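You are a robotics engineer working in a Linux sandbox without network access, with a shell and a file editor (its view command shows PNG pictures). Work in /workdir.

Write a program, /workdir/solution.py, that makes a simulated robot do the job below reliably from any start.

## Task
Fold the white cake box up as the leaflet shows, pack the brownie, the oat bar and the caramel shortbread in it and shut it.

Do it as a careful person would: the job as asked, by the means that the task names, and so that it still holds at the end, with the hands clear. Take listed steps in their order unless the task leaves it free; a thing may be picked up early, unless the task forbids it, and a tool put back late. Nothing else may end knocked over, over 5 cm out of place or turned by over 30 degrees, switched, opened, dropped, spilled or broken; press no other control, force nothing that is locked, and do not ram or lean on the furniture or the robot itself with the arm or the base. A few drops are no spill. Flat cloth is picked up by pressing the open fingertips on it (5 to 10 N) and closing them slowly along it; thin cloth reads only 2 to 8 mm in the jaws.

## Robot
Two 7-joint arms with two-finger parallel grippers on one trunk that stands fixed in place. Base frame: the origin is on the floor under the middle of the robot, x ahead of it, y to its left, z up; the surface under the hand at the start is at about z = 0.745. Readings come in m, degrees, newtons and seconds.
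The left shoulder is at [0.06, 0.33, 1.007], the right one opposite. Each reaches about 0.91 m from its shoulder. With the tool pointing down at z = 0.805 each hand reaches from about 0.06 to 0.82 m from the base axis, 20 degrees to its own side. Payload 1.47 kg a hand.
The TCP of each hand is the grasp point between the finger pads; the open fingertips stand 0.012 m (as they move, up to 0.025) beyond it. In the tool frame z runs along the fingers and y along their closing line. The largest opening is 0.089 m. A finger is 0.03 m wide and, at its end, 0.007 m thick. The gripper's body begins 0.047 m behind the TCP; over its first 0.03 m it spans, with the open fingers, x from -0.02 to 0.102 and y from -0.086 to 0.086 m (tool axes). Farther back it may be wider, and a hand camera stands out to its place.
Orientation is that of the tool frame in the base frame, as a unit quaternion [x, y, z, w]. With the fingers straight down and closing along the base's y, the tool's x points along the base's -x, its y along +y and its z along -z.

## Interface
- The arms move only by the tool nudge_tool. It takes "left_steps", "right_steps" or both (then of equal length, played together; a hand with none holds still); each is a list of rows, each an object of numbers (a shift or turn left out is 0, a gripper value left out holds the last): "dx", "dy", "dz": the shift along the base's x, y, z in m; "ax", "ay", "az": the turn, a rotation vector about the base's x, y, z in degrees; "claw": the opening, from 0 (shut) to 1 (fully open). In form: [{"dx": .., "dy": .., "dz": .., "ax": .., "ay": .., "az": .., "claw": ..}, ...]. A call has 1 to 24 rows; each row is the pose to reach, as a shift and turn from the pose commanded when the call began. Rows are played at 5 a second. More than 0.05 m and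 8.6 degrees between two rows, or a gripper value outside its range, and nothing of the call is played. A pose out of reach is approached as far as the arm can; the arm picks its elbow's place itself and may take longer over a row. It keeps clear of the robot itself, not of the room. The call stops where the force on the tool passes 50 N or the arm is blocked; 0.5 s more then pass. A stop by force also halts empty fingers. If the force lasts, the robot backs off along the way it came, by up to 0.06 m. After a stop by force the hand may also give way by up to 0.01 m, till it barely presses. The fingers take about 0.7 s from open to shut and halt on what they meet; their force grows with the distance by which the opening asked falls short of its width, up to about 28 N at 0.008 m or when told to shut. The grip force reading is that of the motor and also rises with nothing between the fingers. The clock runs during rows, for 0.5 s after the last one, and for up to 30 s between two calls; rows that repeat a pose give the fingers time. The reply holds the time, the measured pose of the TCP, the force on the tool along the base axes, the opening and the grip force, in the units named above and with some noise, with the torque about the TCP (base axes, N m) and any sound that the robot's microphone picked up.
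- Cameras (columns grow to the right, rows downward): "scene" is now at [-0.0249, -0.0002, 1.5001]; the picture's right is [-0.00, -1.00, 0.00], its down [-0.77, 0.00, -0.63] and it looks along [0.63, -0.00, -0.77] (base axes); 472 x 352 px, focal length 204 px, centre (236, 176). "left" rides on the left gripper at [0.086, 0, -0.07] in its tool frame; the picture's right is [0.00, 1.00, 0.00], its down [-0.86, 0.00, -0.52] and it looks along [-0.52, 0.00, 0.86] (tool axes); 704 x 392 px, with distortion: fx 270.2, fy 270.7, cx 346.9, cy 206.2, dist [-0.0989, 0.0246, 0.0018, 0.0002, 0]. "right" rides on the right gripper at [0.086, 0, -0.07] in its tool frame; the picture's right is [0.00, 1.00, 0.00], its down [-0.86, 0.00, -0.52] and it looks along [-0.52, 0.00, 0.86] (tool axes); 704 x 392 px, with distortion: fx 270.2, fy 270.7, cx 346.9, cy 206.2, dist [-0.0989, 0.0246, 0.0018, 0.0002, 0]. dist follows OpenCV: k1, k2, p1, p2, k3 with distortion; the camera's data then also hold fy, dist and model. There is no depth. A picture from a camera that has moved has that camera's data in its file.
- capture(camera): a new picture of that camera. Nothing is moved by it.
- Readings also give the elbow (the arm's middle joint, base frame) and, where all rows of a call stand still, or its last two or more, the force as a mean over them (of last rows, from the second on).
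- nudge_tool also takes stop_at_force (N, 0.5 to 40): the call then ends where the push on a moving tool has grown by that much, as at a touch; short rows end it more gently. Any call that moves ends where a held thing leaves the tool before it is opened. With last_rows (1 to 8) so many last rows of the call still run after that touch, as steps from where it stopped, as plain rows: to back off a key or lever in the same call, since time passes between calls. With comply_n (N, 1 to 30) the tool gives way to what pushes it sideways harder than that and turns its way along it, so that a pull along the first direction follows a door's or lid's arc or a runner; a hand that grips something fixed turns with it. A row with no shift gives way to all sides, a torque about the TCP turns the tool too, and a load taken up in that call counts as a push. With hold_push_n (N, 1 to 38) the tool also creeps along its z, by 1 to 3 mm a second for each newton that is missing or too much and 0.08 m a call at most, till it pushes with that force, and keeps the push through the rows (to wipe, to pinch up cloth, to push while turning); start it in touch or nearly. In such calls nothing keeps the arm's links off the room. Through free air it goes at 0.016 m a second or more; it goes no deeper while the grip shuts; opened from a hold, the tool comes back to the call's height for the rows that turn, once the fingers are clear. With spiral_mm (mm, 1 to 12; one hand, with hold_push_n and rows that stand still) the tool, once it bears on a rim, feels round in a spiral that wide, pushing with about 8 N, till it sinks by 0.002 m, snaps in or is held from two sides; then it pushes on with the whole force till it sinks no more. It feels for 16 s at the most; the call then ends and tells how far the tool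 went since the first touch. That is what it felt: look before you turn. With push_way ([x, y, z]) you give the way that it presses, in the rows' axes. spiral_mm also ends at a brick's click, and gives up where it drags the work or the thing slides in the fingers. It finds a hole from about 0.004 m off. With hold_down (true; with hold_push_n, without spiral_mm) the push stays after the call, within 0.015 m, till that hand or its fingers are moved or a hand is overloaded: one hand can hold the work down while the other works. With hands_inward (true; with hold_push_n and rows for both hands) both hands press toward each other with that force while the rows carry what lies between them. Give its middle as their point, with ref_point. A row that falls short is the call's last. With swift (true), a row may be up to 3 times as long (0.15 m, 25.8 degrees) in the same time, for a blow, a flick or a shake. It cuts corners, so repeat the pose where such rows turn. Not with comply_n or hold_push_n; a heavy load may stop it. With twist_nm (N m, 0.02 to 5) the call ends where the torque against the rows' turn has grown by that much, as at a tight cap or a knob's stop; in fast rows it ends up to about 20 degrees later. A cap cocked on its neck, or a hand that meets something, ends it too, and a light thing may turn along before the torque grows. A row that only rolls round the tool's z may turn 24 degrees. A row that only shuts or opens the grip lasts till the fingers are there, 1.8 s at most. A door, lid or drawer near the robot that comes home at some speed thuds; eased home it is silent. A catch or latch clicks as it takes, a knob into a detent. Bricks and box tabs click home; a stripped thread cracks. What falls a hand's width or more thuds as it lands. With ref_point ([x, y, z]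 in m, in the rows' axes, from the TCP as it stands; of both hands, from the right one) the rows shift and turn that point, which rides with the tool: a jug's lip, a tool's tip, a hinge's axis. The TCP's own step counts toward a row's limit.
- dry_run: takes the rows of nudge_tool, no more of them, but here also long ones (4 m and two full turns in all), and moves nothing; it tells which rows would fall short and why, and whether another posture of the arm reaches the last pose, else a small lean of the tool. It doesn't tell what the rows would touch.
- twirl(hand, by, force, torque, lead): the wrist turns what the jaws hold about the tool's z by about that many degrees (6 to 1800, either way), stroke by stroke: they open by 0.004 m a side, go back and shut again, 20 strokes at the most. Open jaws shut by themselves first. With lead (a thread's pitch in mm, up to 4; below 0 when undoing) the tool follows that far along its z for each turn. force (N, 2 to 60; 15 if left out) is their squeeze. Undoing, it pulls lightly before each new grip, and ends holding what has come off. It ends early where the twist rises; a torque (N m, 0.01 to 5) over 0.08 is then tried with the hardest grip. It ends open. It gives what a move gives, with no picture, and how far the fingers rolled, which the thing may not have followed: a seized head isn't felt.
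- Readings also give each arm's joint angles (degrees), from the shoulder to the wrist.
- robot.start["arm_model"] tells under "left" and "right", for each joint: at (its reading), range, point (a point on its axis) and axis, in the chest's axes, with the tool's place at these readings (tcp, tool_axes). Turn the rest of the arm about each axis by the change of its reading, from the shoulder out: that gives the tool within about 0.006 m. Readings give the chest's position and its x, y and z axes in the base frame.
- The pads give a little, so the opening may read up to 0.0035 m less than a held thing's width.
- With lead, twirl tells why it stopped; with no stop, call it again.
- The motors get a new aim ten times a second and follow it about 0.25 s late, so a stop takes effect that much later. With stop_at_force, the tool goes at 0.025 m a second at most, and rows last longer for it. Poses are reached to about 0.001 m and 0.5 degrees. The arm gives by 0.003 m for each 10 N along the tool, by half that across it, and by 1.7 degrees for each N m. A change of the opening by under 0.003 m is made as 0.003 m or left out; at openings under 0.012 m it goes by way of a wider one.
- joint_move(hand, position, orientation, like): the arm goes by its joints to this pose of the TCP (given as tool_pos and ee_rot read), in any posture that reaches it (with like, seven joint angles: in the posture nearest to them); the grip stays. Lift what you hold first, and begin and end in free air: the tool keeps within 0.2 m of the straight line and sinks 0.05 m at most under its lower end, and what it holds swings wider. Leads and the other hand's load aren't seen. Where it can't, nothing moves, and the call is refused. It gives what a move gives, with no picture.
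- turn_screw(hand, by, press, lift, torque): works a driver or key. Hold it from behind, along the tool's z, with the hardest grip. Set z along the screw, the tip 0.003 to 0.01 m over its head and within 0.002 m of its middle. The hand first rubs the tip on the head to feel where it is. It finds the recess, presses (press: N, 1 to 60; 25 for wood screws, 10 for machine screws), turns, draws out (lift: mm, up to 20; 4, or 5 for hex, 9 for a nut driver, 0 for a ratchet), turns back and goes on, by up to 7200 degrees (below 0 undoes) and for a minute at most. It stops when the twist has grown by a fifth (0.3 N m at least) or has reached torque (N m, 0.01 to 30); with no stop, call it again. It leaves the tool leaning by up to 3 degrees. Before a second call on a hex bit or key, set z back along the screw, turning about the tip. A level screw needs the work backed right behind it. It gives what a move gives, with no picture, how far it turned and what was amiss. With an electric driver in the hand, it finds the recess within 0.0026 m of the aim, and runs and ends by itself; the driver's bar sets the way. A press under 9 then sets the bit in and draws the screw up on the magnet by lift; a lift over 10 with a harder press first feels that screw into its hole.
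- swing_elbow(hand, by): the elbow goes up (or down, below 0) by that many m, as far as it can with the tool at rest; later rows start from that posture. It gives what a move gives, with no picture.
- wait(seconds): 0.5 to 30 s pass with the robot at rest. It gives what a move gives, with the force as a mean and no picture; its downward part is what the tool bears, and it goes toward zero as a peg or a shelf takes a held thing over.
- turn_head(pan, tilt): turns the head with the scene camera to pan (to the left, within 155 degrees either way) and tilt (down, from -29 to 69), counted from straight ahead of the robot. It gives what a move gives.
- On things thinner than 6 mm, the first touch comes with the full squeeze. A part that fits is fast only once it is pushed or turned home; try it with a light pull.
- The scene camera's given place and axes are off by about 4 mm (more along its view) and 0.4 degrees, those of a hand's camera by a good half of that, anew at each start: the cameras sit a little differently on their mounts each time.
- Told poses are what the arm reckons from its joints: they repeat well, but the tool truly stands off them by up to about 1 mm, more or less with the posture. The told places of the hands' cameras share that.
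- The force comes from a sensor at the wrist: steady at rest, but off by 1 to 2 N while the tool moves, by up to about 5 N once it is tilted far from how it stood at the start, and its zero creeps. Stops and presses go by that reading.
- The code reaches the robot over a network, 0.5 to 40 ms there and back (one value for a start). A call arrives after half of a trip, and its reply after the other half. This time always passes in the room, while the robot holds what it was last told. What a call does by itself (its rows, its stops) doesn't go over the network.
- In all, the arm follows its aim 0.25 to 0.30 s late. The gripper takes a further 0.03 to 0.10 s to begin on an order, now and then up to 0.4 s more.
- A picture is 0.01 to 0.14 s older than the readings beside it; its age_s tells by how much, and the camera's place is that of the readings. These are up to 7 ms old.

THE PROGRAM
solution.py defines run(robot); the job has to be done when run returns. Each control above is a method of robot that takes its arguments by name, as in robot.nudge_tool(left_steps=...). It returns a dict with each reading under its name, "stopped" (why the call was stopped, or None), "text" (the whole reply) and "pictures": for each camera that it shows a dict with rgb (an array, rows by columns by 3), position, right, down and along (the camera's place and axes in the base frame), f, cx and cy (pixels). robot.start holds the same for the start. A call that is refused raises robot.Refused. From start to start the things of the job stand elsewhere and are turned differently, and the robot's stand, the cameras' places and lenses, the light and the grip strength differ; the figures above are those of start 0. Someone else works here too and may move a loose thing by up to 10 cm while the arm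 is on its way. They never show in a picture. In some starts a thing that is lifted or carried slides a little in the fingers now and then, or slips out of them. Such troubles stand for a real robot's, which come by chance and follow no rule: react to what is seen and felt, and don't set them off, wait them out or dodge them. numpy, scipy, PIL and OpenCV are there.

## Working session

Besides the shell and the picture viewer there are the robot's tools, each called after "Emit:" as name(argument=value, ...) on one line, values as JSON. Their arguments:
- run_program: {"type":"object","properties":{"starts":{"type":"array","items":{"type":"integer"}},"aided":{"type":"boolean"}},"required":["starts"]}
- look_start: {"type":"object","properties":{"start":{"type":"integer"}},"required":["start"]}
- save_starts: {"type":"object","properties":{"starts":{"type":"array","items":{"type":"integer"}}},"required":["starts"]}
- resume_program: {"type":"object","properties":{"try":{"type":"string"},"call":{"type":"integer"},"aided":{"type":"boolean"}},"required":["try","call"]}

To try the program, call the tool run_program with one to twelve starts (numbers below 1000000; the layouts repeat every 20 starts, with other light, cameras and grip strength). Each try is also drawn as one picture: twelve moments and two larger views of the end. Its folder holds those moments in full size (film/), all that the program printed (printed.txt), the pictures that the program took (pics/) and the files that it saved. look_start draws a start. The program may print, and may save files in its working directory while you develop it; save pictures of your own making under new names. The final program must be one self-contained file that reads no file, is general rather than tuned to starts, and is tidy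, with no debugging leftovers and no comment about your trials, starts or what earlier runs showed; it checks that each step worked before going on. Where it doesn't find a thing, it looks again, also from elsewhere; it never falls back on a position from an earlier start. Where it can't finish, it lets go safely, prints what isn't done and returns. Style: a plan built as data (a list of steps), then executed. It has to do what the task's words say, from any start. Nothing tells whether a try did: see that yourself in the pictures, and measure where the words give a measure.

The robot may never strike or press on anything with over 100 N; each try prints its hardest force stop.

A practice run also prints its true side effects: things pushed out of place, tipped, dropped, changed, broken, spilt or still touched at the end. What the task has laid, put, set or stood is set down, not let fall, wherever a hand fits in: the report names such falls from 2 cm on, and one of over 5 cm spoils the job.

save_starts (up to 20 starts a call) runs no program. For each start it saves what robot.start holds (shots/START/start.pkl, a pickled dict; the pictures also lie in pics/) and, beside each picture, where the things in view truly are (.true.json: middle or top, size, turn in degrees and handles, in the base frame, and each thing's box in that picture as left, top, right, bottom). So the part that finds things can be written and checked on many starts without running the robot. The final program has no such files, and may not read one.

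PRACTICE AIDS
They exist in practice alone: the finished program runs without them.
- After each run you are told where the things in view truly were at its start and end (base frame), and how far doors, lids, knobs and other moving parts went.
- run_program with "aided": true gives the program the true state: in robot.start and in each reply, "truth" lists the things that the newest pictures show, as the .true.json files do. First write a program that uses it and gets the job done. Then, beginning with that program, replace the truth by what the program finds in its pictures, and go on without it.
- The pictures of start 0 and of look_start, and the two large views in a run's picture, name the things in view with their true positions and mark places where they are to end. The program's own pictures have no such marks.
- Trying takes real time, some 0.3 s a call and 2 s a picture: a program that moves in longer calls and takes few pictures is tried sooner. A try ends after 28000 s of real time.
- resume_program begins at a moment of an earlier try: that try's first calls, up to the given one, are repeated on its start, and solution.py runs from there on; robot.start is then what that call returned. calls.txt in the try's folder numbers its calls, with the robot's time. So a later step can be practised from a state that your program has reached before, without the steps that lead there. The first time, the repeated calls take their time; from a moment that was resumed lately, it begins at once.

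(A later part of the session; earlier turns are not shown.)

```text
truly, at the start (base frame, m): white cake box middle [0.493, 0.122, 0.746], turned 7.0 degrees; brownie middle [0.394, -0.374, 0.765], turned -8.0 degrees; white cake box inside top [0.493, 0.124, 0.748], turned 7.0 degrees; oat bar middle [0.412, -0.286, 0.764], turned -15.0 degrees; caramel shortbread middle [0.43, -0.198, 0.764], turned -10.0 degrees; white cake box left side middle [0.382, 0.108, 0.746], turned to 0.0 degrees (shut 90.0, open 0.0); white cake box left front ear middle [0.397, -0.009, 0.746], turned to -0.0 degrees (shut 90.0, open 0.0); serving slate middle [0.412, -0.286, 0.749], turned -12.0 degrees; white cake box front wall middle [0.508, 0.006, 0.746], turned to -0.0 degrees (shut 90.0, open 0.0); white cake box wall top middle [0.512, -0.023, 0.746], turned to -0.0 degrees (shut 90.0, open 0.0); white cake box inner wall middle [0.515, -0.051, 0.746], turned to 0.0 degrees (shut 90.0, open 0.0); white cake box left back ear middle [0.368, 0.224, 0.746], turned to 0.0 degrees (shut 90.0, open 0.0); white cake box back wall middle [0.479, 0.238, 0.746], turned to -0.0 degrees (shut 90.0, open 0.0); white cake box right side middle [0.605, 0.136, 0.746], turned to 0.0 degrees (shut 90.0, open 0.0); white cake box right front ear middle [0.619, 0.019, 0.746], turned to -0.0 degrees (shut 90.0, open 0.0); white cake box right back ear middle [0.59, 0.252, 0.746], turned to 0.0 degrees (shut 90.0, open 0.0)
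truly, at the end (base frame, m): white cake box middle [0.447, 0.151, 0.746], turned 3.0 degrees; white cake box wall top middle [0.451, 0.062, 0.798], turned to 79.0 degrees (shut 90.0, open 0.0); white cake box front wall middle [0.452, 0.059, 0.772], turned to 89.6 degrees (shut 90.0, open 0.0); white cake box inner wall middle [0.451, 0.066, 0.774], turned to 100.0 degrees (shut 90.0, open 0.0); white cake box lid flap middle [0.451, 0.07, 0.774], turned to 88.7 degrees (shut 90.0, open 0.0); white cake box back wall middle [0.442, 0.243, 0.772], turned to 89.5 degrees (shut 90.0, open 0.0); white cake box right front ear middle [0.509, 0.066, 0.772], turned to 89.6 degrees (shut 90.0, open 0.0); white cake box right back ear middle [0.5, 0.242, 0.772], turned to 89.6 degrees (shut 90.0, open 0.0); white cake box lid middle [0.446, 0.156, 0.796], turned to 91.4 degrees (shut 90.0, open 0.0); white cake box right lid wing middle [0.528, 0.158, 0.776], turned to 90.0 degrees (shut 90.0, open 0.0); white cake box left lid wing middle [0.365, 0.149, 0.776], turned to 90.1 degrees (shut 90.0, open 0.0); white cake box right side middle [0.533, 0.156, 0.772], turned to 89.3 degrees (shut 90.0, open 0.0); white cake box left side middle [0.36, 0.146, 0.772], turned to 89.3 degrees (shut 90.0, open 0.0); cake box leaflet middle [0.736, 0.197, 0.878], turned -87.0 degrees; serving slate middle [0.412, -0.286, 0.749], turned -12.0 degrees
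truly, parts that move: white cake box left side turns from 90 (shut) to 0 (open) degrees: 0 at the start, 0 to 161.3 on the way, 89.3 at the end; white cake box left front ear turns from 90 (shut) to 0 (open) degrees: -0 at the start, -78.7 to 157.2 on the way, 89.7 at the end; white cake box front wall turns from 90 (shut) to 0 (open) degrees: -0 at the start, -0.1 to 90.6 on the way, 89.6 at the end; white cake box wall top turns from 90 (shut) to 0 (open) degrees: -0 at the start, -0 to 81.2 on the way, 79 at the end; white cake box inner wall turns from 90 (shut) to 0 (open) degrees: 0 at the start, 0 to 127.2 on the way, 100 at the end; white cake box left back ear turns from 90 (shut) to 0 (open) degrees: 0 at the start, -78.6 to 156.6 on the way, 90 at the end; white cake box back wall turns from 90 (shut) to 0 (open) degrees: -0 at the start, -0.5 to 90.5 on the way, 89.5 at the end; white cake box right side turns from 90 (shut) to 0 (open) degrees: 0 at the start, 0 to 160.8 on the way, 89.3 at the end
The cakes are packed and the box is shut.

start 115: the program ran to its end; ended at 783 s after 505 calls; force stops 0; side effects: none; picture: runs/069_start115/film.png
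truly, at the start (base frame, m): white cake box middle [0.495, 0.09, 0.746], turned -15.0 degrees; brownie middle [0.773, -0.32, 0.765], turned 43.0 degrees; white cake box inside top [0.496, 0.092, 0.748], turned -15.0 degrees; oat bar middle [0.716, -0.251, 0.764], turned 36.0 degrees; caramel shortbread middle [0.659, -0.181, 0.764], turned 41.0 degrees; white cake box left side middle [0.387, 0.12, 0.746], turned to 0.0 degrees (shut 90.0, open 0.0); white cake box left back ear middle [0.418, 0.232, 0.746], turned to 0.0 degrees (shut 90.0, open 0.0); white cake box back wall middle [0.526, 0.203, 0.746], turned to -0.0 degrees (shut 90.0, open 0.0); white cake box left front ear middle [0.356, 0.006, 0.746], turned to -0.0 degrees (shut 90.0, open 0.0); white cake box front wall middle [0.464, -0.023, 0.746], turned to -0.0 degrees (shut 90.0, open 0.0); white cake box right side middle [0.603, 0.06, 0.746], turned to 0.0 degrees (shut 90.0, open 0.0); white cake box wall top middle [0.456, -0.051, 0.746], turned to -0.0 degrees (shut 90.0, open 0.0); white cake box right back ear middle [0.634, 0.173, 0.746], turned to 0.0 degrees (shut 90.0, open 0.0); white cake box inner wall middle [0.449, -0.078, 0.746], turned to 0.0 degrees (shut 90.0, open 0.0); white cake box left lid wing middle [0.459, 0.341, 0.746], turned to 0.0 degrees (shut 90.0, open 0.0); white cake box lid middle [0.556, 0.311, 0.746], turned to 0.0 degrees (shut 90.0, open 0.0)
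truly, at the end (base frame, m): white cake box middle [0.493, 0.158, 0.746], turned 2.0 degrees; white cake box wall top middle [0.496, 0.069, 0.798], turned to 78.7 degrees (shut 90.0, open 0.0); white cake box lid flap middle [0.496, 0.077, 0.776], turned to 90.1 degrees (shut 90.0, open 0.0); white cake box front wall middle [0.496, 0.066, 0.772], turned to 89.6 degrees (shut 90.0, open 0.0); white cake box inner wall middle [0.496, 0.073, 0.774], turned to 100.4 degrees (shut 90.0, open 0.0); white cake box back wall middle [0.491, 0.249, 0.772], turned to 90.0 degrees (shut 90.0, open 0.0); white cake box right front ear middle [0.554, 0.071, 0.772], turned to 89.6 degrees (shut 90.0, open 0.0); white cake box right back ear middle [0.549, 0.248, 0.772], turned to 89.6 degrees (shut 90.0, open 0.0); white cake box lid middle [0.493, 0.163, 0.797], turned to 90.1 degrees (shut 90.0, open 0.0); white cake box left lid wing middle [0.412, 0.157, 0.777], turned to 90.6 degrees (shut 90.0, open 0.0); white cake box right lid wing middle [0.575, 0.162, 0.777], turned to 90.7 degrees (shut 90.0, open 0.0); white cake box right side middle [0.58, 0.16, 0.772], turned to 89.2 degrees (shut 90.0, open 0.0); white cake box left side middle [0.407, 0.155, 0.772], turned to 89.2 degrees (shut 90.0, open 0.0); cake box leaflet middle [0.831, 0.207, 0.878], turned -88.0 degrees; serving slate middle [0.716, -0.251, 0.749], turned 39.0 degrees
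truly, parts that move: white cake box left side turns from 90 (shut) to 0 (open) degrees: 0 at the start, 0 to 161.1 on the way, 89.2 at the end; white cake box left back ear turns from 90 (shut) to 0 (open) degrees: 0 at the start, -78.3 to 156.8 on the way, 90 at the end; white cake box back wall turns from 90 (shut) to 0 (open) degrees: -0 at the start, -0.5 to 90.5 on the way, 90 at the end; white cake box left front ear turns from 90 (shut) to 0 (open) degrees: -0 at the start, -78.3 to 156.2 on the way, 89.6 at the end; white cake box front wall turns from 90 (shut) to 0 (open) degrees: -0 at the start, -0 to 90.6 on the way, 89.6 at the end; white cake box right side turns from 90 (shut) to 0 (open) degrees: 0 at the start, 0 to 160.8 on the way, 89.2 at the end; white cake box wall top turns from 90 (shut) to 0 (open) degrees: -0 at the start, -0 to 80.7 on the way, 78.7 at the end; white cake box right back ear turns from 90 (shut) to 0 (open) degrees: 0 at the start, -77.1 to 90 on the way, 89.6 at the end
pack the brownie: the brownie is no longer there
pack the brownie: the brownie is no longer there
pack the oat bar: the fingers meet something beside the oat bar
The cakes are packed and the box is shut.
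```

```bash
cd /workdir; ls; ls runs | tail -20; wc -l src/*
```

```text
cal.py
ck.py
dev
errs.py
geo.py
jt.py
kin.py
lg.sh
mk.py
mock.py
pics
rect.py
runs
shots
show.py
solution.py
src
start0
t1.py
t2.py
t3.py
t4.py
t5.py
t6.py
t7.py
t8.py
t9.py
tools_sheet.py
top.py
view
vt.py
067_start70
067_start71
067_start73
067_start78
068_start70
068_start71
068_start73
068_start78
068_start80
068_start94
069_start100
069_start101
069_start102
069_start103
069_start105
069_start106
069_start107
069_start108
069_start112
069_start115
   54 src/a_head.py
   89 src/b_model.py
  217 src/c_vision.py
   74 src/d_table.py
   74 src/e_cakes.py
  186 src/f_arms.py
  118 src/g_job.py
  383 src/h_fold.py
  179 src/i_pack.py
   48 src/j_shut.py
   81 src/k_plan.py
 1503 total
```

```bash
cd /workdir; cat src/a_head* src/f_arms* src/g_job*
```

```text
"""Fold the white cake box as its leaflet shows, pack three cakes in it and shut it.

Lengths are in mm and angles in degrees. Most places are given in the box frame: its origin is on
the table under the middle of the base, Y runs from the front wall to the lid (to the robot's left)
and X across the box, away from the robot.
"""
import re
from collections import namedtuple
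from contextlib import suppress
from itertools import product

import cv2
import numpy as np
from scipy.spatial.transform import Rotation

TABLE = 745.0
UP = np.array([0.0, 0.0, 1.0])
HANDS = ("left", "right")


class Trouble(Exception):
    """A step went wrong in a way that the program cannot mend."""


def cs(angle):
    return np.array([np.cos(np.radians(angle)), np.sin(np.radians(angle))])


def unit(v):
    return v / np.linalg.norm(v, axis=-1, keepdims=True)


def turn(axis, angle):
    axis = np.eye(3)["xyz".index(axis)] if isinstance(axis, str) else axis
    return Rotation.from_rotvec(np.radians(angle) * axis)


def aim(along, camera):
    """Tool orientation with the fingers along one direction and the camera toward another."""
    z = unit(np.array(along, float))
    x = unit(camera - z * (z @ camera))
    return Rotation.from_matrix(np.column_stack([x, np.cross(z, x), z]))


def down(azimuth):
    return aim(-UP, np.r_[cs(azimuth), 0])


def place(points, x, y, yaw):
    """Base coordinates of points given in a frame that lies on the table at x, y, yaw."""
    c, s = cs(yaw)
    return np.asarray(points, float) @ np.array([[c, s, 0], [-s, c, 0], [0, 0, 1]]) + [x, y, TABLE]


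# ---------------------------------------------------------------- the arms

OPEN = 88.9
SHOULDER = {"left": np.array([60.0, 330.0, 1007.0]), "right": np.array([60.0, -330.0, 1007.0])}
Aim = namedtuple("Aim", "position rotation width")


def tip_reach(width):
    """How far the fingertips stand beyond the TCP at this opening."""
    return np.sqrt(55.0 ** 2 - (width / 2 - 9) ** 2) - 29.9


def between(a, b, share):
    turned = Rotation.from_rotvec((b.rotation * a.rotation.inv()).as_rotvec() * share)
    return Aim(a.position + (b.position - a.position) * share, turned * a.rotation, a.width + (b.width - a.width) * share)


def shifted(pose, shift):
    return pose._replace(position=pose.position + shift)


def azimuth(vector):
    return np.degrees(np.arctan2(vector[1], vector[0]))


def lean_and_roll(hand, pose, wrist=0.0):
    """A pose's lean from fingers down (a rotation vector), and its camera's way, in the turn that the wrist is in."""
    along = pose.rotation.apply(UP)
    lean = unit(np.cross(-UP, along) + 1e-9) * np.arccos(np.clip(-along[2], -1, 1))
    camera = (Rotation.from_rotvec(-lean) * pose.rotation).apply([1, 0, 0])
    expected = azimuth(pose.position - SHOULDER[hand]) + wrist
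    return lean, expected + (azimuth(camera) - expected + 180) % 360 - 180


def stretch(hand, pose):
    """How far the arm has to reach for a pose; 640 is its length."""
    along = pose.rotation.apply(UP)
    wrist = pose.position - 246.8 * along - SHOULDER[hand]
    height = wrist @ along
    return np.hypot(height, np.linalg.norm(wrist - height * along) - 76)


def give(hand, pose, force):
    """How far an aim has to lie beyond a pose for the tool to push there with this force."""
    toward = (SHOULDER[hand] - pose.position) * (1, 1, 0) / 600
    return force * np.array([0.58, 0.58, 0.25 + 0.5 * toward @ toward]) - 0.3 * (force[2] * toward + (force @ toward) * UP)


def in_rows(start, stages, step):
    """Stages (each an aim for every hand that moves) with others put between them, close enough for rows."""
    rows = []
    for a, b in zip([start] + stages, stages):
        count = int(max(max(np.linalg.norm(b[hand].position - a[hand].position) / step,
                            np.degrees((b[hand].rotation * a[hand].rotation.inv()).magnitude()) / 7.4) for hand in b) - 1e-6) + 1
        rows += [{hand: between(a[hand], b[hand], (i + 1) / count) for hand in b} for i in range(count)]
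    return rows


def too_short(note):
    gaps = np.array(re.findall(r"short by ([\d.]+) m and ([\d.]+) deg", note), float)
    return not len(gaps) or (gaps > [0.004, 4]).any()


class Arms:
    """The robot's controls in terms of absolute aims."""

    def __init__(self, robot):
        self.robot, self.reply, self.clicks = robot, robot.start, 0
        self.aims = {hand: self.measured(hand) for hand in HANDS}

    def call(self, control, **arguments):
        try:
            self.reply = getattr(self.robot, control)(**arguments)
        except self.robot.Refused as refusal:
            raise Trouble(f"the robot refused a move: {refusal}") from None
        self.clicks += self.reply["text"].partition("heard:")[2].partition("\n")[0].count("click")
        return self.reply["stopped"]

    def measured(self, hand):
        return Aim(np.array(self.reply[hand + "_tool_pos"]) * 1000, Rotation.from_quat(self.reply[hand + "_ee_rot"]),
                   self.reply[hand + "_gripper_width"] * 1000)

    def settle(self, hand):
        """Take the measured pose for the commanded one."""
        self.aims[hand] = self.measured(hand)._replace(width=self.aims[hand].width)

    def holding(self):
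        return self.reply["right_grasp_force"] > 0.6

    def rows(self, hand, path):
        start = self.aims[hand]
        return [dict(zip(("dx", "dy", "dz", "ax", "ay", "az", "claw"), map(float, (
            *(pose.position - start.position) / 1000, *(pose.rotation * start.rotation.inv()).as_rotvec(degrees=True),
            np.clip(pose.width / OPEN, 0, 1))))) for pose in path]

    def move(self, ways, step=35.0, carrying=False, **options):
        """Take hands together through equally many aims, step mm a row. True if a touch or a lost load ended it."""
        stages = [dict(zip(ways, goals)) for goals in zip(*ways.values())]
        while stages:
            stages = in_rows({hand: self.aims[hand] for hand in ways}, stages, step)
            path = [dict(self.aims)] + stages[:24]
            stopped = self.call("nudge_tool", **{hand + "_steps": self.rows(hand, [stage[hand] for stage in path[1:]])
                                                 for hand in ways}, **options) or ""
            short = re.search(r"as far as the arm can: row (\d+).*", self.reply["text"])
            ended = short or re.search(r"row (\d+)", stopped)
            row = int(ended[1]) if ended else len(path) - 1
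            touched, slipped = "as much as was asked" in stopped, "left the tool" in stopped
            for hand in ways:
                self.aims[hand] = path[row][hand]
                if touched:
                    a, b = path[row - 1][hand], path[row][hand]
                    way = b.position - a.position
                    share = (self.measured(hand).position - a.position) @ way / max(way @ way, 1e-9)
                    self.aims[hand] = between(a, b, np.clip(share, -4, 1))
                elif stopped or short:
                    self.settle(hand)
            for hand in HANDS:
                held = self.aims[hand]
                given = np.linalg.norm(held.position - self.measured(hand).position)
                if given > 5 + np.linalg.norm(self.reply[hand + "_force"]) or stopped and not touched:
                    self.settle(hand)
                    if slipped and given > 3:
                        self.go(hand, [held], 5)
            if short and too_short(short[0]):
                raise Trouble("a pose is out of reach")
            if touched or slipped and carrying and not self.holding():
                return True
            if stopped and not slipped:
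                raise Trouble(stopped)
            stages = stages[row - slipped:]
        return False

    def go(self, hand, way, step=35.0, **options):
        return self.move({hand: way}, step, **options)

    def grip(self, hand, *widths):
        self.go(hand, [self.aims[hand]._replace(width=width) for width in widths])

    def travel(self, hand, *goals, **options):
        """Go through free air, rolling the way round that does not turn the camera past the shoulder."""
        way, wrist = [self.aims[hand]], self.reply[hand + "_joint angles"][6] * (1 if hand == "left" else -1)
        for goal in goals:
            start = way[-1]
            (lean0, roll0), (lean1, roll1) = lean_and_roll(hand, start, wrist), lean_and_roll(hand, goal)
            wrist = 0.0
            for share in np.linspace(0, 1, int(abs(roll1 - roll0) / 60) + 2)[1:]:
                rotation = Rotation.from_rotvec(lean0 + (lean1 - lean0) * share) * down(roll0 + (roll1 - roll0) * share)
                way.append(between(start, goal, share)._replace(rotation=rotation))
        return self.go(hand, way[1:], **options)

    def jump(self, hand, goal, like):
        """Go by the joints to the posture nearest to like."""
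        stopped = self.call("joint_move", hand=hand, position=(goal.position / 1000).tolist(),
                            orientation=goal.rotation.as_quat().tolist(), like=like)
        self.settle(hand)
        if stopped:
            raise Trouble(stopped)
        self.aims[hand] = goal._replace(width=self.aims[hand].width)

    def press(self, hand, force):
        """Push on what the tool touches with this force, and keep pushing."""
        for _ in range(5):
            missing = np.add(force, self.reply[hand + "_force"])
            if np.linalg.norm(missing) < 2:
                return
            self.go(hand, [shifted(self.aims[hand], give(hand, self.aims[hand], missing))], 3)

    def ease_off(self, hand, height):
        """End a press and rise."""
        slack = self.aims[hand]._replace(position=self.measured(hand).position)
        self.go(hand, [between(self.aims[hand], slack, share) for share in (0.3, 0.6, 0.8, 1)]
                + [shifted(slack, UP * z) for z in (4, height)])

    def balls(self, camera):
        """Balls that cover what a camera sees of the hands."""
        balls = []
        for hand in HANDS:
            position, rotation, width = self.measured(hand)
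            own = [((x, side * (width / 2 + y), tip_reach(width) - z), radius) for side in (-1, 1) for x, y, z, radius in
                   ((-8, 3, 6, 11), (8, 3, 6, 11), (0, 6, 22, 19), (0, 12, 42, 22), (0, 20, 62, 24))]
            if camera != hand:
                own += [((0, 0, -90), 55), ((0, 0, -150), 50), ((0, 0, -210), 50), ((86, 0, -65), 28), ((60, 0, -110), 25)]
            balls += [(position + rotation.apply(centre), radius) for centre, radius in own]
        return balls


# ---------------------------------------------------------------- what the robot knows of the job

CAMERAS = ("left", "right", "scene")
MID_TABLE = {"x": 500.0, "y": 120.0, "yaw": 0.0}
Pin = namedtuple("Pin", "hand point rotation force")


class Job(Arms):
    """The arms together with the box's pose and folds, as last seen."""

    def __init__(self, robot):
        super().__init__(robot)
        self.box = {**MID_TABLE, **dict.fromkeys(PANELS, 0.0)}
        self.mounts = {camera: np.zeros(6) for camera in CAMERAS}
        self.table = self.white = self.pinned = self.vacated = None
        self.cakes = {}

    @property
    def pose(self):
        return np.array([self.box[k] for k in POSE])

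    def at(self, point, rotation, width=0.0, offset=(0, 0, 0), pose=None):
        """The aim that puts the fingertips, or a tool point so far from them, at a point of the box frame."""
        pose = self.pose if pose is None else pose
        rotation = turn("z", pose[2]) * rotation
        return Aim(place(point, *pose) - rotation.apply(np.add(offset, UP * tip_reach(width))), rotation, width)

    def local(self, point):
        return turn("z", -self.box["yaw"]).apply(point - place([0, 0, 0], *self.pose))

    def tip(self, hand, offset=(0, 0, 0)):
        position, rotation, width = self.measured(hand)
        return self.local(position + rotation.apply(np.add(offset, UP * tip_reach(width))))

    def force(self, hand):
        return turn("z", -self.box["yaw"]).apply(self.reply[hand + "_force"])

    def views(self, *cameras):
        return [View(camera, self.robot.capture(camera=camera)["pictures"][camera], self.balls(camera), self.mounts[camera])
                for camera in cameras]

    def find_blank(self, views):
        """Seek the flat blank all over the table, and learn from it how the cameras sit. Tells whether it is found."""
        rough = search(views, {**self.box, **MID_TABLE}, 290, 70, 14)
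        best = max((adjust(views, box, LOOSE) for box in rough), key=lambda box: merit(views, box))
        self.box = adjust(views, best, LOOSE, self.mounts)
        return borne_out(views, self.box) and borne_out(views[-2:], self.box)

    def look(self, folds=(), or_unmoved=False):
        """See how the box stands now. These folds have moved and should be near the angles given, or else where they were."""
        views, expected = self.views(*CAMERAS), {**self.box, **dict(folds)}
        found = fit(views, expected, folds)
        if or_unmoved:
            found = max(found, fit(views, self.box, folds), key=lambda box: merit(views, box))
        if not borne_out(views, found):
            others = [fit(views, box, folds) for box in search(views, expected, 132, 30)]
            found = max([found] + others, key=lambda box: merit(views, box) + 10 * (box is found))
        if not borne_out(views, found, folds, 0.55):
            raise Trouble("the box is not seen as it should be")
        self.box = found

    def look_for(self, name, middle, reach, others=()):
        """Seek a cake, and others beside it, round a point with the right hand's camera. Tells whether it is found."""
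        view, = self.views("right")
        likely = stuffs(view, self.white)
        for sought in (name, *others):
            self.cakes.pop(sought, None)
            found = find_cake(view, likely, sought, middle, reach, self.table.edge)
            if found is not None and all(np.linalg.norm((found - self.cakes[other])[:2]) > 25 for other in self.cakes.keys() & {name}):
                self.cakes[sought] = found
        return name in self.cakes

    def pin(self, pin, lean=(0, 0)):
        """Hold the base down with a shut hand that leans with a force that meets a push to come."""
        force = turn("z", self.box["yaw"]).apply([*lean, -pin.force])
        if self.pinned is pin:
            self.press(pin.hand, force)
            return self.look()
        self.unpin()
        for _ in range(3):
            self.travel(pin.hand, self.at([*pin.point, 100], pin.rotation))
            self.look()
            self.go(pin.hand, [self.at([*pin.point, z], pin.rotation) for z in (100, 70)])
            touching = self.at([*pin.point, CARD + 15 * abs(pin.rotation.as_matrix()[2, 0])], pin.rotation)
            if not self.go(pin.hand, [touching], 5, stop_at_force=8):
                self.pinned = pin
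                self.press(pin.hand, force)
                self.look()
                if np.linalg.norm(self.tip(pin.hand)[:2] - pin.point) < 12:
                    return
            self.pinned = None
            self.ease_off(pin.hand, 100)
        raise Trouble("the base cannot be held down")

    def unpin(self):
        if self.pinned:
            hand, self.pinned = self.pinned.hand, None
            self.ease_off(hand, 100)

    def let_go(self):
        """Open what is gripped and draw both hands back along their fingers, the one that holds down last."""
        hands = sorted(HANDS, key=lambda hand: bool(self.pinned) and self.pinned.hand == hand)
        self.pinned = None
        for hand, low in zip(hands * 2, (240, 240, 90, 90)):
            self.settle(hand)
            if self.tip(hand)[2] < low:
                self.draw_back(hand)

    def draw_back(self, hand):
        with suppress(Trouble):
            width = self.measured(hand).width
            if hand == "right" and width > 35 and self.holding():
                self.go(hand, [shifted(self.aims[hand], UP * (8 - self.tip(hand)[2]))], 5, stop_at_force=5)
            if width > 2:
                self.grip(hand, *np.minimum(width + np.array([6, 12, 20]), OPEN))
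            back = shifted(self.aims[hand], -90 * self.aims[hand].rotation.apply(UP))
            self.go(hand, [back, shifted(back, UP * 30)], 10)
        self.settle(hand)
```

```bash
cd /workdir; cat src/h_fold*
```

```text
# ---------------------------------------------------------------- bringing the box to the work place

SIDE = {-1: "near", 1: "far"}
WIDE_LOOK = {"left": (Aim(np.array([470.0, 400.0, 1020.0]), down(90), 0.0), [-10, 0, 0, 110, 0, 70, 80]),
             "right": (Aim(np.array([470.0, -300.0, 1020.0]), down(-90), 0.0), [10, 0, 0, 110, 0, 70, 100])}
SLIDE_LEAN = {"left": turn("x", -10) * down(0), "right": turn("x", 10) * down(0)}


def over_blank(job, z, pose=None):
    return {hand: job.at(point + UP * z, SLIDE_LEAN[hand], pose=pose) for hand, point in zip(HANDS, SLIDE_POINTS)}


def together(stages):
    return {hand: [stage[hand] for stage in stages] for hand in HANDS}


def stand_back(job, ahead=0):
    for hand, (pose, posture) in WIDE_LOOK.items():
        job.go(hand, [shifted(job.aims[hand], UP * max(1020 - job.aims[hand].position[2], 0))])
        job.jump(hand, shifted(pose, (ahead, 0, 0)), posture)


def survey(job):
    """Find the blank from afar and from above, and map the table round it."""
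    job.move({hand: [job.aims[hand]._replace(width=0.0)] for hand in HANDS})
    views = job.views("left", "right")
    for ahead in (0, 90, -70):
        stand_back(job, ahead)
        views += job.views(*CAMERAS)
        if job.find_blank(views):
            job.move(together([over_blank(job, 170)]))
            views += job.views("left", "right")
            if job.find_blank(views):
                break
        views = []
    else:
        raise Trouble("the blank is not found")
    card, view = place(patch(-70, 70, -100, 100), *job.pose), views[-1]
    job.white = np.median(view.sample(view.rgb, view.pixels(card[None, view.shows(card)]))[0], axis=0)
    job.table = Table(views, job.box)


def slide_blank(job):
    """Slide the flat blank under both hands' fingertips to where both arms reach all round it."""
    goal = job.table.best_place(FOLDING_PRINT)
    for _ in range(6):
        job.move(together([over_blank(job, 70)]))
        job.look()
        if (np.abs(job.pose - goal) < (7, 10, 3)).all():
            return
        way = job.table.way(job.pose, goal + np.clip(0.6 * (goal - job.pose), (-14, -20, -7), (14, 20, 7)))
        job.move(together([over_blank(job, 70), over_blank(job, 12)]))
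        job.move(together([over_blank(job, -2)]), 3)
        job.move(together([over_blank(job, -2, pose) for pose in [job.pose] * 3 + list(way)]), 10, hold_push_n=11, push_way=[0, 0, -1])
        job.move(together([over_blank(job, z, way[-1]) for z in (1, 4, 8, 70)]))
        for hand in HANDS:
            job.settle(hand)
        job.box.update(zip(POSE, job.pose + 0.75 * (way[-1] - job.pose)))
    raise Trouble("the blank does not slide to the work place")


def slide_tray(job):
    """Drag the half-made box by its floor to where its lid can be worked."""
    goal = job.table.best_place(CLOSING_PRINT)
    for tolerance in (15, 15, 25, 35):
        if np.linalg.norm((job.pose - goal)[:2]) < tolerance:
            return
        job.pin(DRAG_PIN)
        shift = (goal - job.pose)[:2]
        job.go("right", [shifted(job.aims["right"], np.r_[shift, 0])], 8)
        job.box.update(zip(POSE, job.pose[:2] + 0.8 * shift))
        job.unpin()
        job.look()
    raise Trouble("the box does not slide to the packing place")


# ---------------------------------------------------------------- folding

SIDE_PINS = {1: Pin("right", (0, -15), turn("x", 20) * down(-90), 26), -1: Pin("left", (0, 15), turn("x", -28) * down(90), 26)}
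FRONT_PIN = Pin("left", (0, 60), turn("x", -20) * down(90), 24)
DRAG_PIN = Pin("right", (0, 0), turn("x", 10) * down(-90), 8)
BACK_PIN = Pin("right", (38, -52), turn("y", 6) * turn("x", 11) * down(-90), 15)
LID_PIN = Pin("right", (0, 25), turn("x", 28) * down(0), 29)
RAISED = {"front wall": 43, "wall top": 3, "inner wall": 29}


def polar(angle, along, across=0.0):
    return along * cs(angle) + across * cs(angle - 90)


class Stroke:
    """Moves of a shut hand's narrow face in the upright plane across a crease: outward from it, and up."""

    FACE = (-15, 0, 0)

    def __init__(self, job, hand, crease, way):
        self.job, self.hand, self.crease = job, hand, np.r_[crease, 0]
        self.axes = np.array([np.r_[cs(way), 0], UP])
        self.rotation = turn("z", way) * turn("y", 1.5) * down(0)

    def at(self, point):
        return self.job.at(self.crease + point @ self.axes, self.rotation, 0, self.FACE)

    def go(self, points, step=35.0, **options):
        self.job.go(self.hand, [self.at(point) for point in points], step, **options)

    def where(self):
        return self.axes @ (self.job.tip(self.hand, self.FACE) - self.crease)

    def felt(self):
        return self.axes @ self.job.force(self.hand)

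    def braced(self, points, force, step):
        """Go through points while the hand that holds down leans outward by this much more."""
        job, holder = self.job, self.job.pinned.hand
        lean = give(holder, job.aims[holder], turn("z", job.box["yaw"]).apply(self.axes[0] * force))
        job.move({self.hand: [self.at(point) for point in points], holder: [shifted(job.aims[holder], lean)] * len(points)}, step)

    def lift(self, flap, length, force, angle):
        """Press on a flat flap's edge and take it up by friction. Gives the edge's distance, or None if it is up and free."""
        for _ in range(3):
            self.go([(length + 6, 70), (length + 6, 20)])
            if self.job.go(self.hand, [self.at((length + 6, 5))], 5, stop_at_force=8):
                raise Trouble(f"something lies beside the {flap}")
            self.go([(length + 6, -2.5), (length - 2, -3)], 2)
            floor, loaded = self.where()[1], np.array([length - 2 - force / 3, -4])
            self.braced([loaded], force / 2, 1.5)
            for _ in range(4):
                push, bearing = self.felt()
                if abs(force - push) < force / 12 and 1 < bearing < 5:
                    break
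                loaded += np.clip((push - force) / 1.6, -5, 5), np.clip((bearing - 3) / 2.5, -2, 2)
                self.go([loaded], 1)
            reach = self.where()[0]
            slack = loaded - (reach, floor - 1.5)
            self.go([polar(a, reach) + (0, floor) + slack * (1 + min(a, 20) / 150, 1) for a in np.linspace(0, angle, 13)], 20)
            if np.linalg.norm(self.felt()) > 3:
                return reach
            self.drop(length, force)
            self.go([(length + 6, 70)])
            self.job.look({flap: angle / 4})
            if self.job.box[flap] > 8:
                return None
        raise Trouble(f"the {flap} slips off the fingers")

    def drop(self, length, force):
        self.braced([(length + 5, self.where()[1] - 6)], -force / 2, 5)


def fold_side(job, side):
    """Lift a side, push it upright and work its crease until it stays there."""
    pin, flap = SIDE_PINS[side], SIDE[side] + " side"
    hand = "left" if side > 0 else "right"
    stroke = Stroke(job, hand, (side * 86.5, pin.point[1]), 90 - side * 90)
    job.unpin()
    job.travel(hand, job.at((side * 60, side * 170, 120), stroke.rotation), stroke.at((57, 100)))
    job.pin(pin, (side * 3, 0))
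    rise = [(polar(a, 51.5, 1.5)[0] - 4, min(39.5, 51.5 * cs(a)[1] - 6.2)) for a in range(14, 91, 10)]
    if job.box[flap] < 8 and stroke.lift(flap, 51.5, 14.5, 34):
        stroke.drop(51.5, 14.5)
    stroke.crease[1] = side * 20
    stroke.go([(57.5, 20), (57.5, 2)], 10)
    stroke.go([(47.2, 2)] + rise[:3], 4)
    stroke.rotation = turn("x", -side * 10) * stroke.rotation
    stroke.go(rise[3:], 6.5)

    def on(angle):
        return polar(angle, 40, 1.5) + (0, 1.5)

    deepest = on(159) - (0, 5)
    for _ in range(3):
        stroke.go([on(a) for a in range(80, 141, 12)] + [(on(140) + deepest) / 2, deepest], 10)
        for _ in range(3):
            missing = on(159) - stroke.where()
            if missing[1] > -1:
                break
            deepest = deepest + missing * (1, 1.1)
            stroke.go([deepest], 2)
        stroke.go([on(a) for a in range(140, 60, -12)], 15)
    stroke.go([(20, 100)])


def span(start, end, step=8):
    return np.linspace(start, end, int(abs(end - start) / step) + 2)[1:]


def fold_ear(job, side, end):
    """Grip an ear from above and turn it far in, a few times, so that it stays square."""
    hand, pin, cycles = ("left", BACK_PIN, 4) if end > 0 else ("right", FRONT_PIN, 3)
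    upright, flap = np.array([side * 0.035, 0, 1]), np.array([0.0, end, 0.0])
    rest = job.box[SIDE[side] + (" back ear" if end > 0 else " front ear")]
    first, wide = (rest, 40) if rest > 30 else (max(rest, -25), 80)

    def at(angle, width=0.0, above=0.0):
        twist = turn(unit(upright) * side * end, angle)
        point = np.array([side * 86.5, end * 88.2, 1.5]) + upright * (33 + above) + twist.apply(flap * 46)
        return job.at(point, twist * aim(-upright, -side * flap), width)

    if job.pinned is not pin:
        job.unpin()
        job.travel(hand, job.at((-60, end * 170, 120), down(0)))
    job.pin(pin, (0, end * 3))
    job.travel(hand, at(first, wide, 70))
    job.go(hand, [at(first, wide * share) for share in (1, 0.75, 0.5, 0.25, 0.05, 0, 0)], 15)
    for start in [first] + [86] * (cycles - 1):
        job.go(hand, [at(a) for a in (*span(start, 160), *span(160, 86))])
    job.go(hand, [at(86, 10), at(86, 20), at(86, 24), at(86, 24, 75)])


def raise_front_wall(job):
    """Curl the inner wall up, grip it and swing the front wall upright with it."""
    def holding(wall, pitch, width=0.0, out=26.0, aside=0.0):
        reach, z = polar(wall, 51.2) + polar(wall + 8, 6.6) + polar(pitch, out, aside)
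        return job.at((0, -91.5 - reach, 1.5 + z), aim(np.r_[0, cs(-pitch)], np.array([1.0, 0, 0])), width)

    def slope():
        return sum(job.box[name] for name in RAISED)

    curl = Stroke(job, "right", (0, -146), -90)
    job.pin(FRONT_PIN, (0, -3))
    if slope() < 18:
        job.travel("right", curl.at((60, 110)))
        job.look()
        if curl.lift("inner wall", 54, 13, 60):
            curl.drop(54, 13)
        curl.go([(60, 110)])
        job.look({"inner wall": 26})
        if slope() < 18:
            raise Trouble("the inner wall does not stay up")
    wall, pitch = job.box["front wall"], max(slope(), 58)
    aside = 0.45 * (pitch - slope())
    job.travel("right", holding(wall, pitch, 46, 120, aside))
    job.go("right", [holding(wall, pitch, 46 * share, 26 + 6 * share, aside * share) for share in (1, 0.8, 0.6, 0.4, 0.2, 0, 0, 0)], 15)
    if not 1.5 < job.measured("right").width < 6:
        raise Trouble("the jaws do not hold the inner wall")
    job.go("right", [holding(a, np.interp(a, (0, 45, 95), (66, 110, 116))) for a in (*span(wall, 95, 6), *span(95, 44))])
    job.go("right", [holding(44, 82, width) for width in (0, 10, 20, 30)] + [holding(44, 82, 30, 85)], 20)
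    job.travel("right", curl.at((0, 130)))


def roll_front_wall(job):
    """Roll the inner wall over the ears between the open jaws, pinch it to the wall and press its tabs home."""
    def jaws(inner, outer, z):
        return job.at((35, -91.5 - (inner + outer) / 2, z), down(0), outer - inner)

    def on_inner_wall(wall, bend):
        reach, z = polar(wall, 51.2) + polar(wall + 10, 6.6) + polar(wall + bend, 35, 1.5) + (0, 1.5)
        return jaws(reach + 7, reach + 67, z)

    def tucking(angle):
        return jaws(-2 - angle / 15 - 36 * cs(angle)[0], np.interp(angle, (10, 30), (12, 1.5)), 60 - angle / 15 - 36 * cs(angle)[1])

    def pinching(width):
        return job.at((38, -88.5, 13), turn("y", 12) * down(0), width)

    if job.box["front wall"] < 25:
        raise_front_wall(job)
        job.look(RAISED)
    job.pin(FRONT_PIN, (0, -2))
    reach, z = sum(map(polar, np.cumsum([job.box[name] for name in RAISED]), (51.2, 6.6, 51))) + (24, -16)
    job.travel("right", jaws(reach, reach + 60, 125))
    job.go("right", [jaws(reach, reach + 60, max(z, 62))], 15)
    job.go("right", [on_inner_wall(wall, 50) for wall in range(50, 91, 10)]
           + [on_inner_wall(90, 65), on_inner_wall(90, 75), jaws(-36, 16, 61)], 6)
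    if job.go("right", [tucking(a) for a in range(10, 91, 10)], 2, stop_at_force=22):
        raise Trouble("the inner wall jams")
    job.go("right", [jaws(-8.1, 1.5, 18)._replace(width=0)] * 3)
    for _ in range(3):
        opening = max(job.measured("right").width + 3, 16)
        job.go("right", [job.at((35, -88.5, 19), down(0), opening), pinching(opening)], 2)
        job.grip("right", 0, 0, 0)
        if 7 < job.measured("right").width < 11.5:
            break
    else:
        raise Trouble("the jaws do not hold the rolled wall")
    job.box["y"] += job.tip("right")[1] + 88.7
    job.go("right", [pinching(16)._replace(width=0)], 2)
    job.unpin()
    presser = turn("y", -15) * turn("x", -20) * down(90)
    job.go("left", [job.at((-55, 0, 90), presser), job.at((-55, -82, 80), presser)], 20)
    job.go("left", [job.at((-55, -82, 60), presser)], 3)
    job.clicks = 0
    for force in (15, 25, 35):
        job.press("left", -UP * force)
    for width in (3, 6, 8, 0, 3, 6, 8, 10):
        if job.clicks < 2:
            job.grip("right", width, width, width)
    job.ease_off("left", 40)
    job.go("left", [job.at((-50, 90, 110), presser)])
    job.grip("right", 12, 16, 20, 30, 40)
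    job.go("right", [shifted(job.aims["right"], UP * 100)], 20)
    if job.clicks < 2:
        raise Trouble("the tabs have not clicked home")


def lid_frame(wall, lid):
    """For these angles of back wall and lid: the lid's crease, the way along the lid, and its inner normal."""
    return np.r_[0, polar(wall, 51) + (91.6, 1.5)], np.r_[0, cs(wall + lid)], np.r_[0, cs(wall + lid + 90)]


def on_tuck(job, wall, lid, tuck, width=0.0, out=22.0, pull=0.0):
    crease, along, normal = lid_frame(wall, lid)
    flap = cs(tuck) @ np.array([along, normal])
    return job.at(crease + along * (174 + pull) + flap * out, aim(-flap, np.array([1, 0, 0])), width)


def lift_lid(job):
    """Lift the lid by its end until it stays high enough to be gripped."""
    stroke = Stroke(job, "left", (0, 142.6), 90)
    job.travel("left", stroke.at((223.5, 120)))
    job.pin(LID_PIN, (0, 1))
    reach = job.box["lid"] < 8 and stroke.lift("lid", 218.5, 9, 22)
    if reach:
        stroke.go([polar(a, reach - depth) for a, depth in ((26, 5), (30, 4), (34, 3), (38, 2), (42, 1))], 10)
        stroke.go([polar(a, reach + 3) - (0, 6) for a in (36, 28, 20)] + [(reach + 15, 60), (reach + 15, 130)], 25)


def raise_back_wall(job):
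    """Take the lid by its tuck and swing the back wall upright with it, twice."""
    job.pin(LID_PIN, (0, -2))
    wall, lid = job.box["back wall"], job.box["lid"]
    tuck = max(0, 30 - wall - lid)
    job.travel("left", on_tuck(job, wall, lid, tuck, 60, 80))
    job.go("left", [on_tuck(job, wall, lid, tuck, width) for width in (60, 45, 30, 15, 3, 0, 0)], 20)
    for angles in ((*span(wall, 20, 5), *span(20, 99, 10), *span(99, 32, 10)), (*span(32, 99, 10), *span(99, 32, 10))):
        job.go("left", [on_tuck(job, a, 12, max(0, tuck - a), pull=3) for a in angles])
    job.go("left", [on_tuck(job, 32, 12, 0, width) for width in (10, 20, 40, 60)] + [on_tuck(job, 32, 12, 0, 60, 80)])


def fold_wing(job, side):
    """Twist a wing over, then pinch it flat on the lid so that it stays square."""
    job.pin(LID_PIN, (side * 3.5, 0))
    crease, along, normal = lid_frame(job.box["back wall"], job.box["lid"])
    flap, wing = np.array([side, 0.0, 0.0]), SIDE[side] + " wing"
    rest = job.box[wing]

    def tool(tilt):
        return aim(-cs(tilt) @ np.array([along, flap]), flap)

    def gripping(angle, width=0.0, tilt=14, out=36, up=134):
        twist = turn(np.cross(flap, normal), angle)
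        return job.at(crease + along * up + flap * 81.7 + twist.apply(flap * out), twist * tool(tilt), width)

    def jaws(out, front, back):
        point = crease + along * 141 + flap * out + normal * (front + back) / 2
        return job.at(point, tool(np.interp(out, (65, 112), (22, 8))), front - back, Stroke.FACE)

    def pressing(angle):
        out, front = polar(angle, np.interp(angle, (100, 140), (32, 36)), 1.5)
        return jaws(81.7 + out, front - np.interp(angle, (90, 170), (2, 0)), -1.5 - np.interp(angle, (105, 128), (12, 0)))

    rolls = [turn(along, angle) * aim(-along, np.array([1.0, 0, 0])) for angle in range(0, -91 + side * 90, -60)]
    job.travel("left", job.at(crease + along * 255 + (60, 0, 0), rolls[0], 60))
    job.go("left", [job.at(crease + along * 255 + roll.apply([120, 0, 0]) * (1, 0, 0), roll, 60) for roll in rolls])
    if rest < 50:
        job.go("left", [gripping(rest, 60, 0, 40, 200)] + [gripping(rest, width) for width in (60, 45, 30, 15, 3, 0, 0)], 20)
        job.go("left", [gripping(a) for a in (*span(rest, 126), *span(126, 63))] + [gripping(63, w) for w in (10, 20, 30)]
               + [gripping(63, 30, 10, 45, 180), gripping(0, 44, 5, 50, 180)])
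        job.look({wing: 61, "back wall": job.box["back wall"], "lid": job.box["lid"]})
        crease, along, normal = lid_frame(job.box["back wall"], job.box["lid"])
    job.go("left", [jaws(114, 26, -14)], 20)
    job.go("left", [pressing(a) for a in range(70, 131, 10)], 6)
    job.go("left", [pressing(a) for a in range(140, 171, 10)] + [jaws(46, 1.5, 1.5)] * 3, 3)
    pinched = job.measured("left").width < 10
    job.go("left", [pressing(a) for a in range(160, 69, -10)], 8)
    job.go("left", [jaws(114, 26, -14), job.at(crease + along * 190 + flap * 120, tool(0), 43),
                    job.at(crease + along * 255 + flap * 100, tool(0), 43)])
    if not pinched:
        raise Trouble(f"the {wing} is not pinched flat")


def fold_tuck(job):
    """Twist the tuck over."""
    job.pin(LID_PIN)
    wall, lid, rest = (job.box[name] for name in ("back wall", "lid", "tuck"))
    job.travel("left", on_tuck(job, wall, lid, rest, 60, 96))
    job.go("left", [on_tuck(job, wall, lid, rest, width, 24) for width in (60, 45, 30, 15, 3, 0, 0)], 20)
    job.go("left", [on_tuck(job, wall, lid, a, 0, 24, 1) for a in (*span(rest, 106, 6), *span(106, 50, 6))])
    job.go("left", [on_tuck(job, wall, lid, 50, width, 24) for width in (10, 20, 40)] + [on_tuck(job, wall, lid, 50, 40, 90)])
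    job.travel("left", job.at((0, 330, 250), turn("x", -30) * down(0)))
    job.unpin()
```

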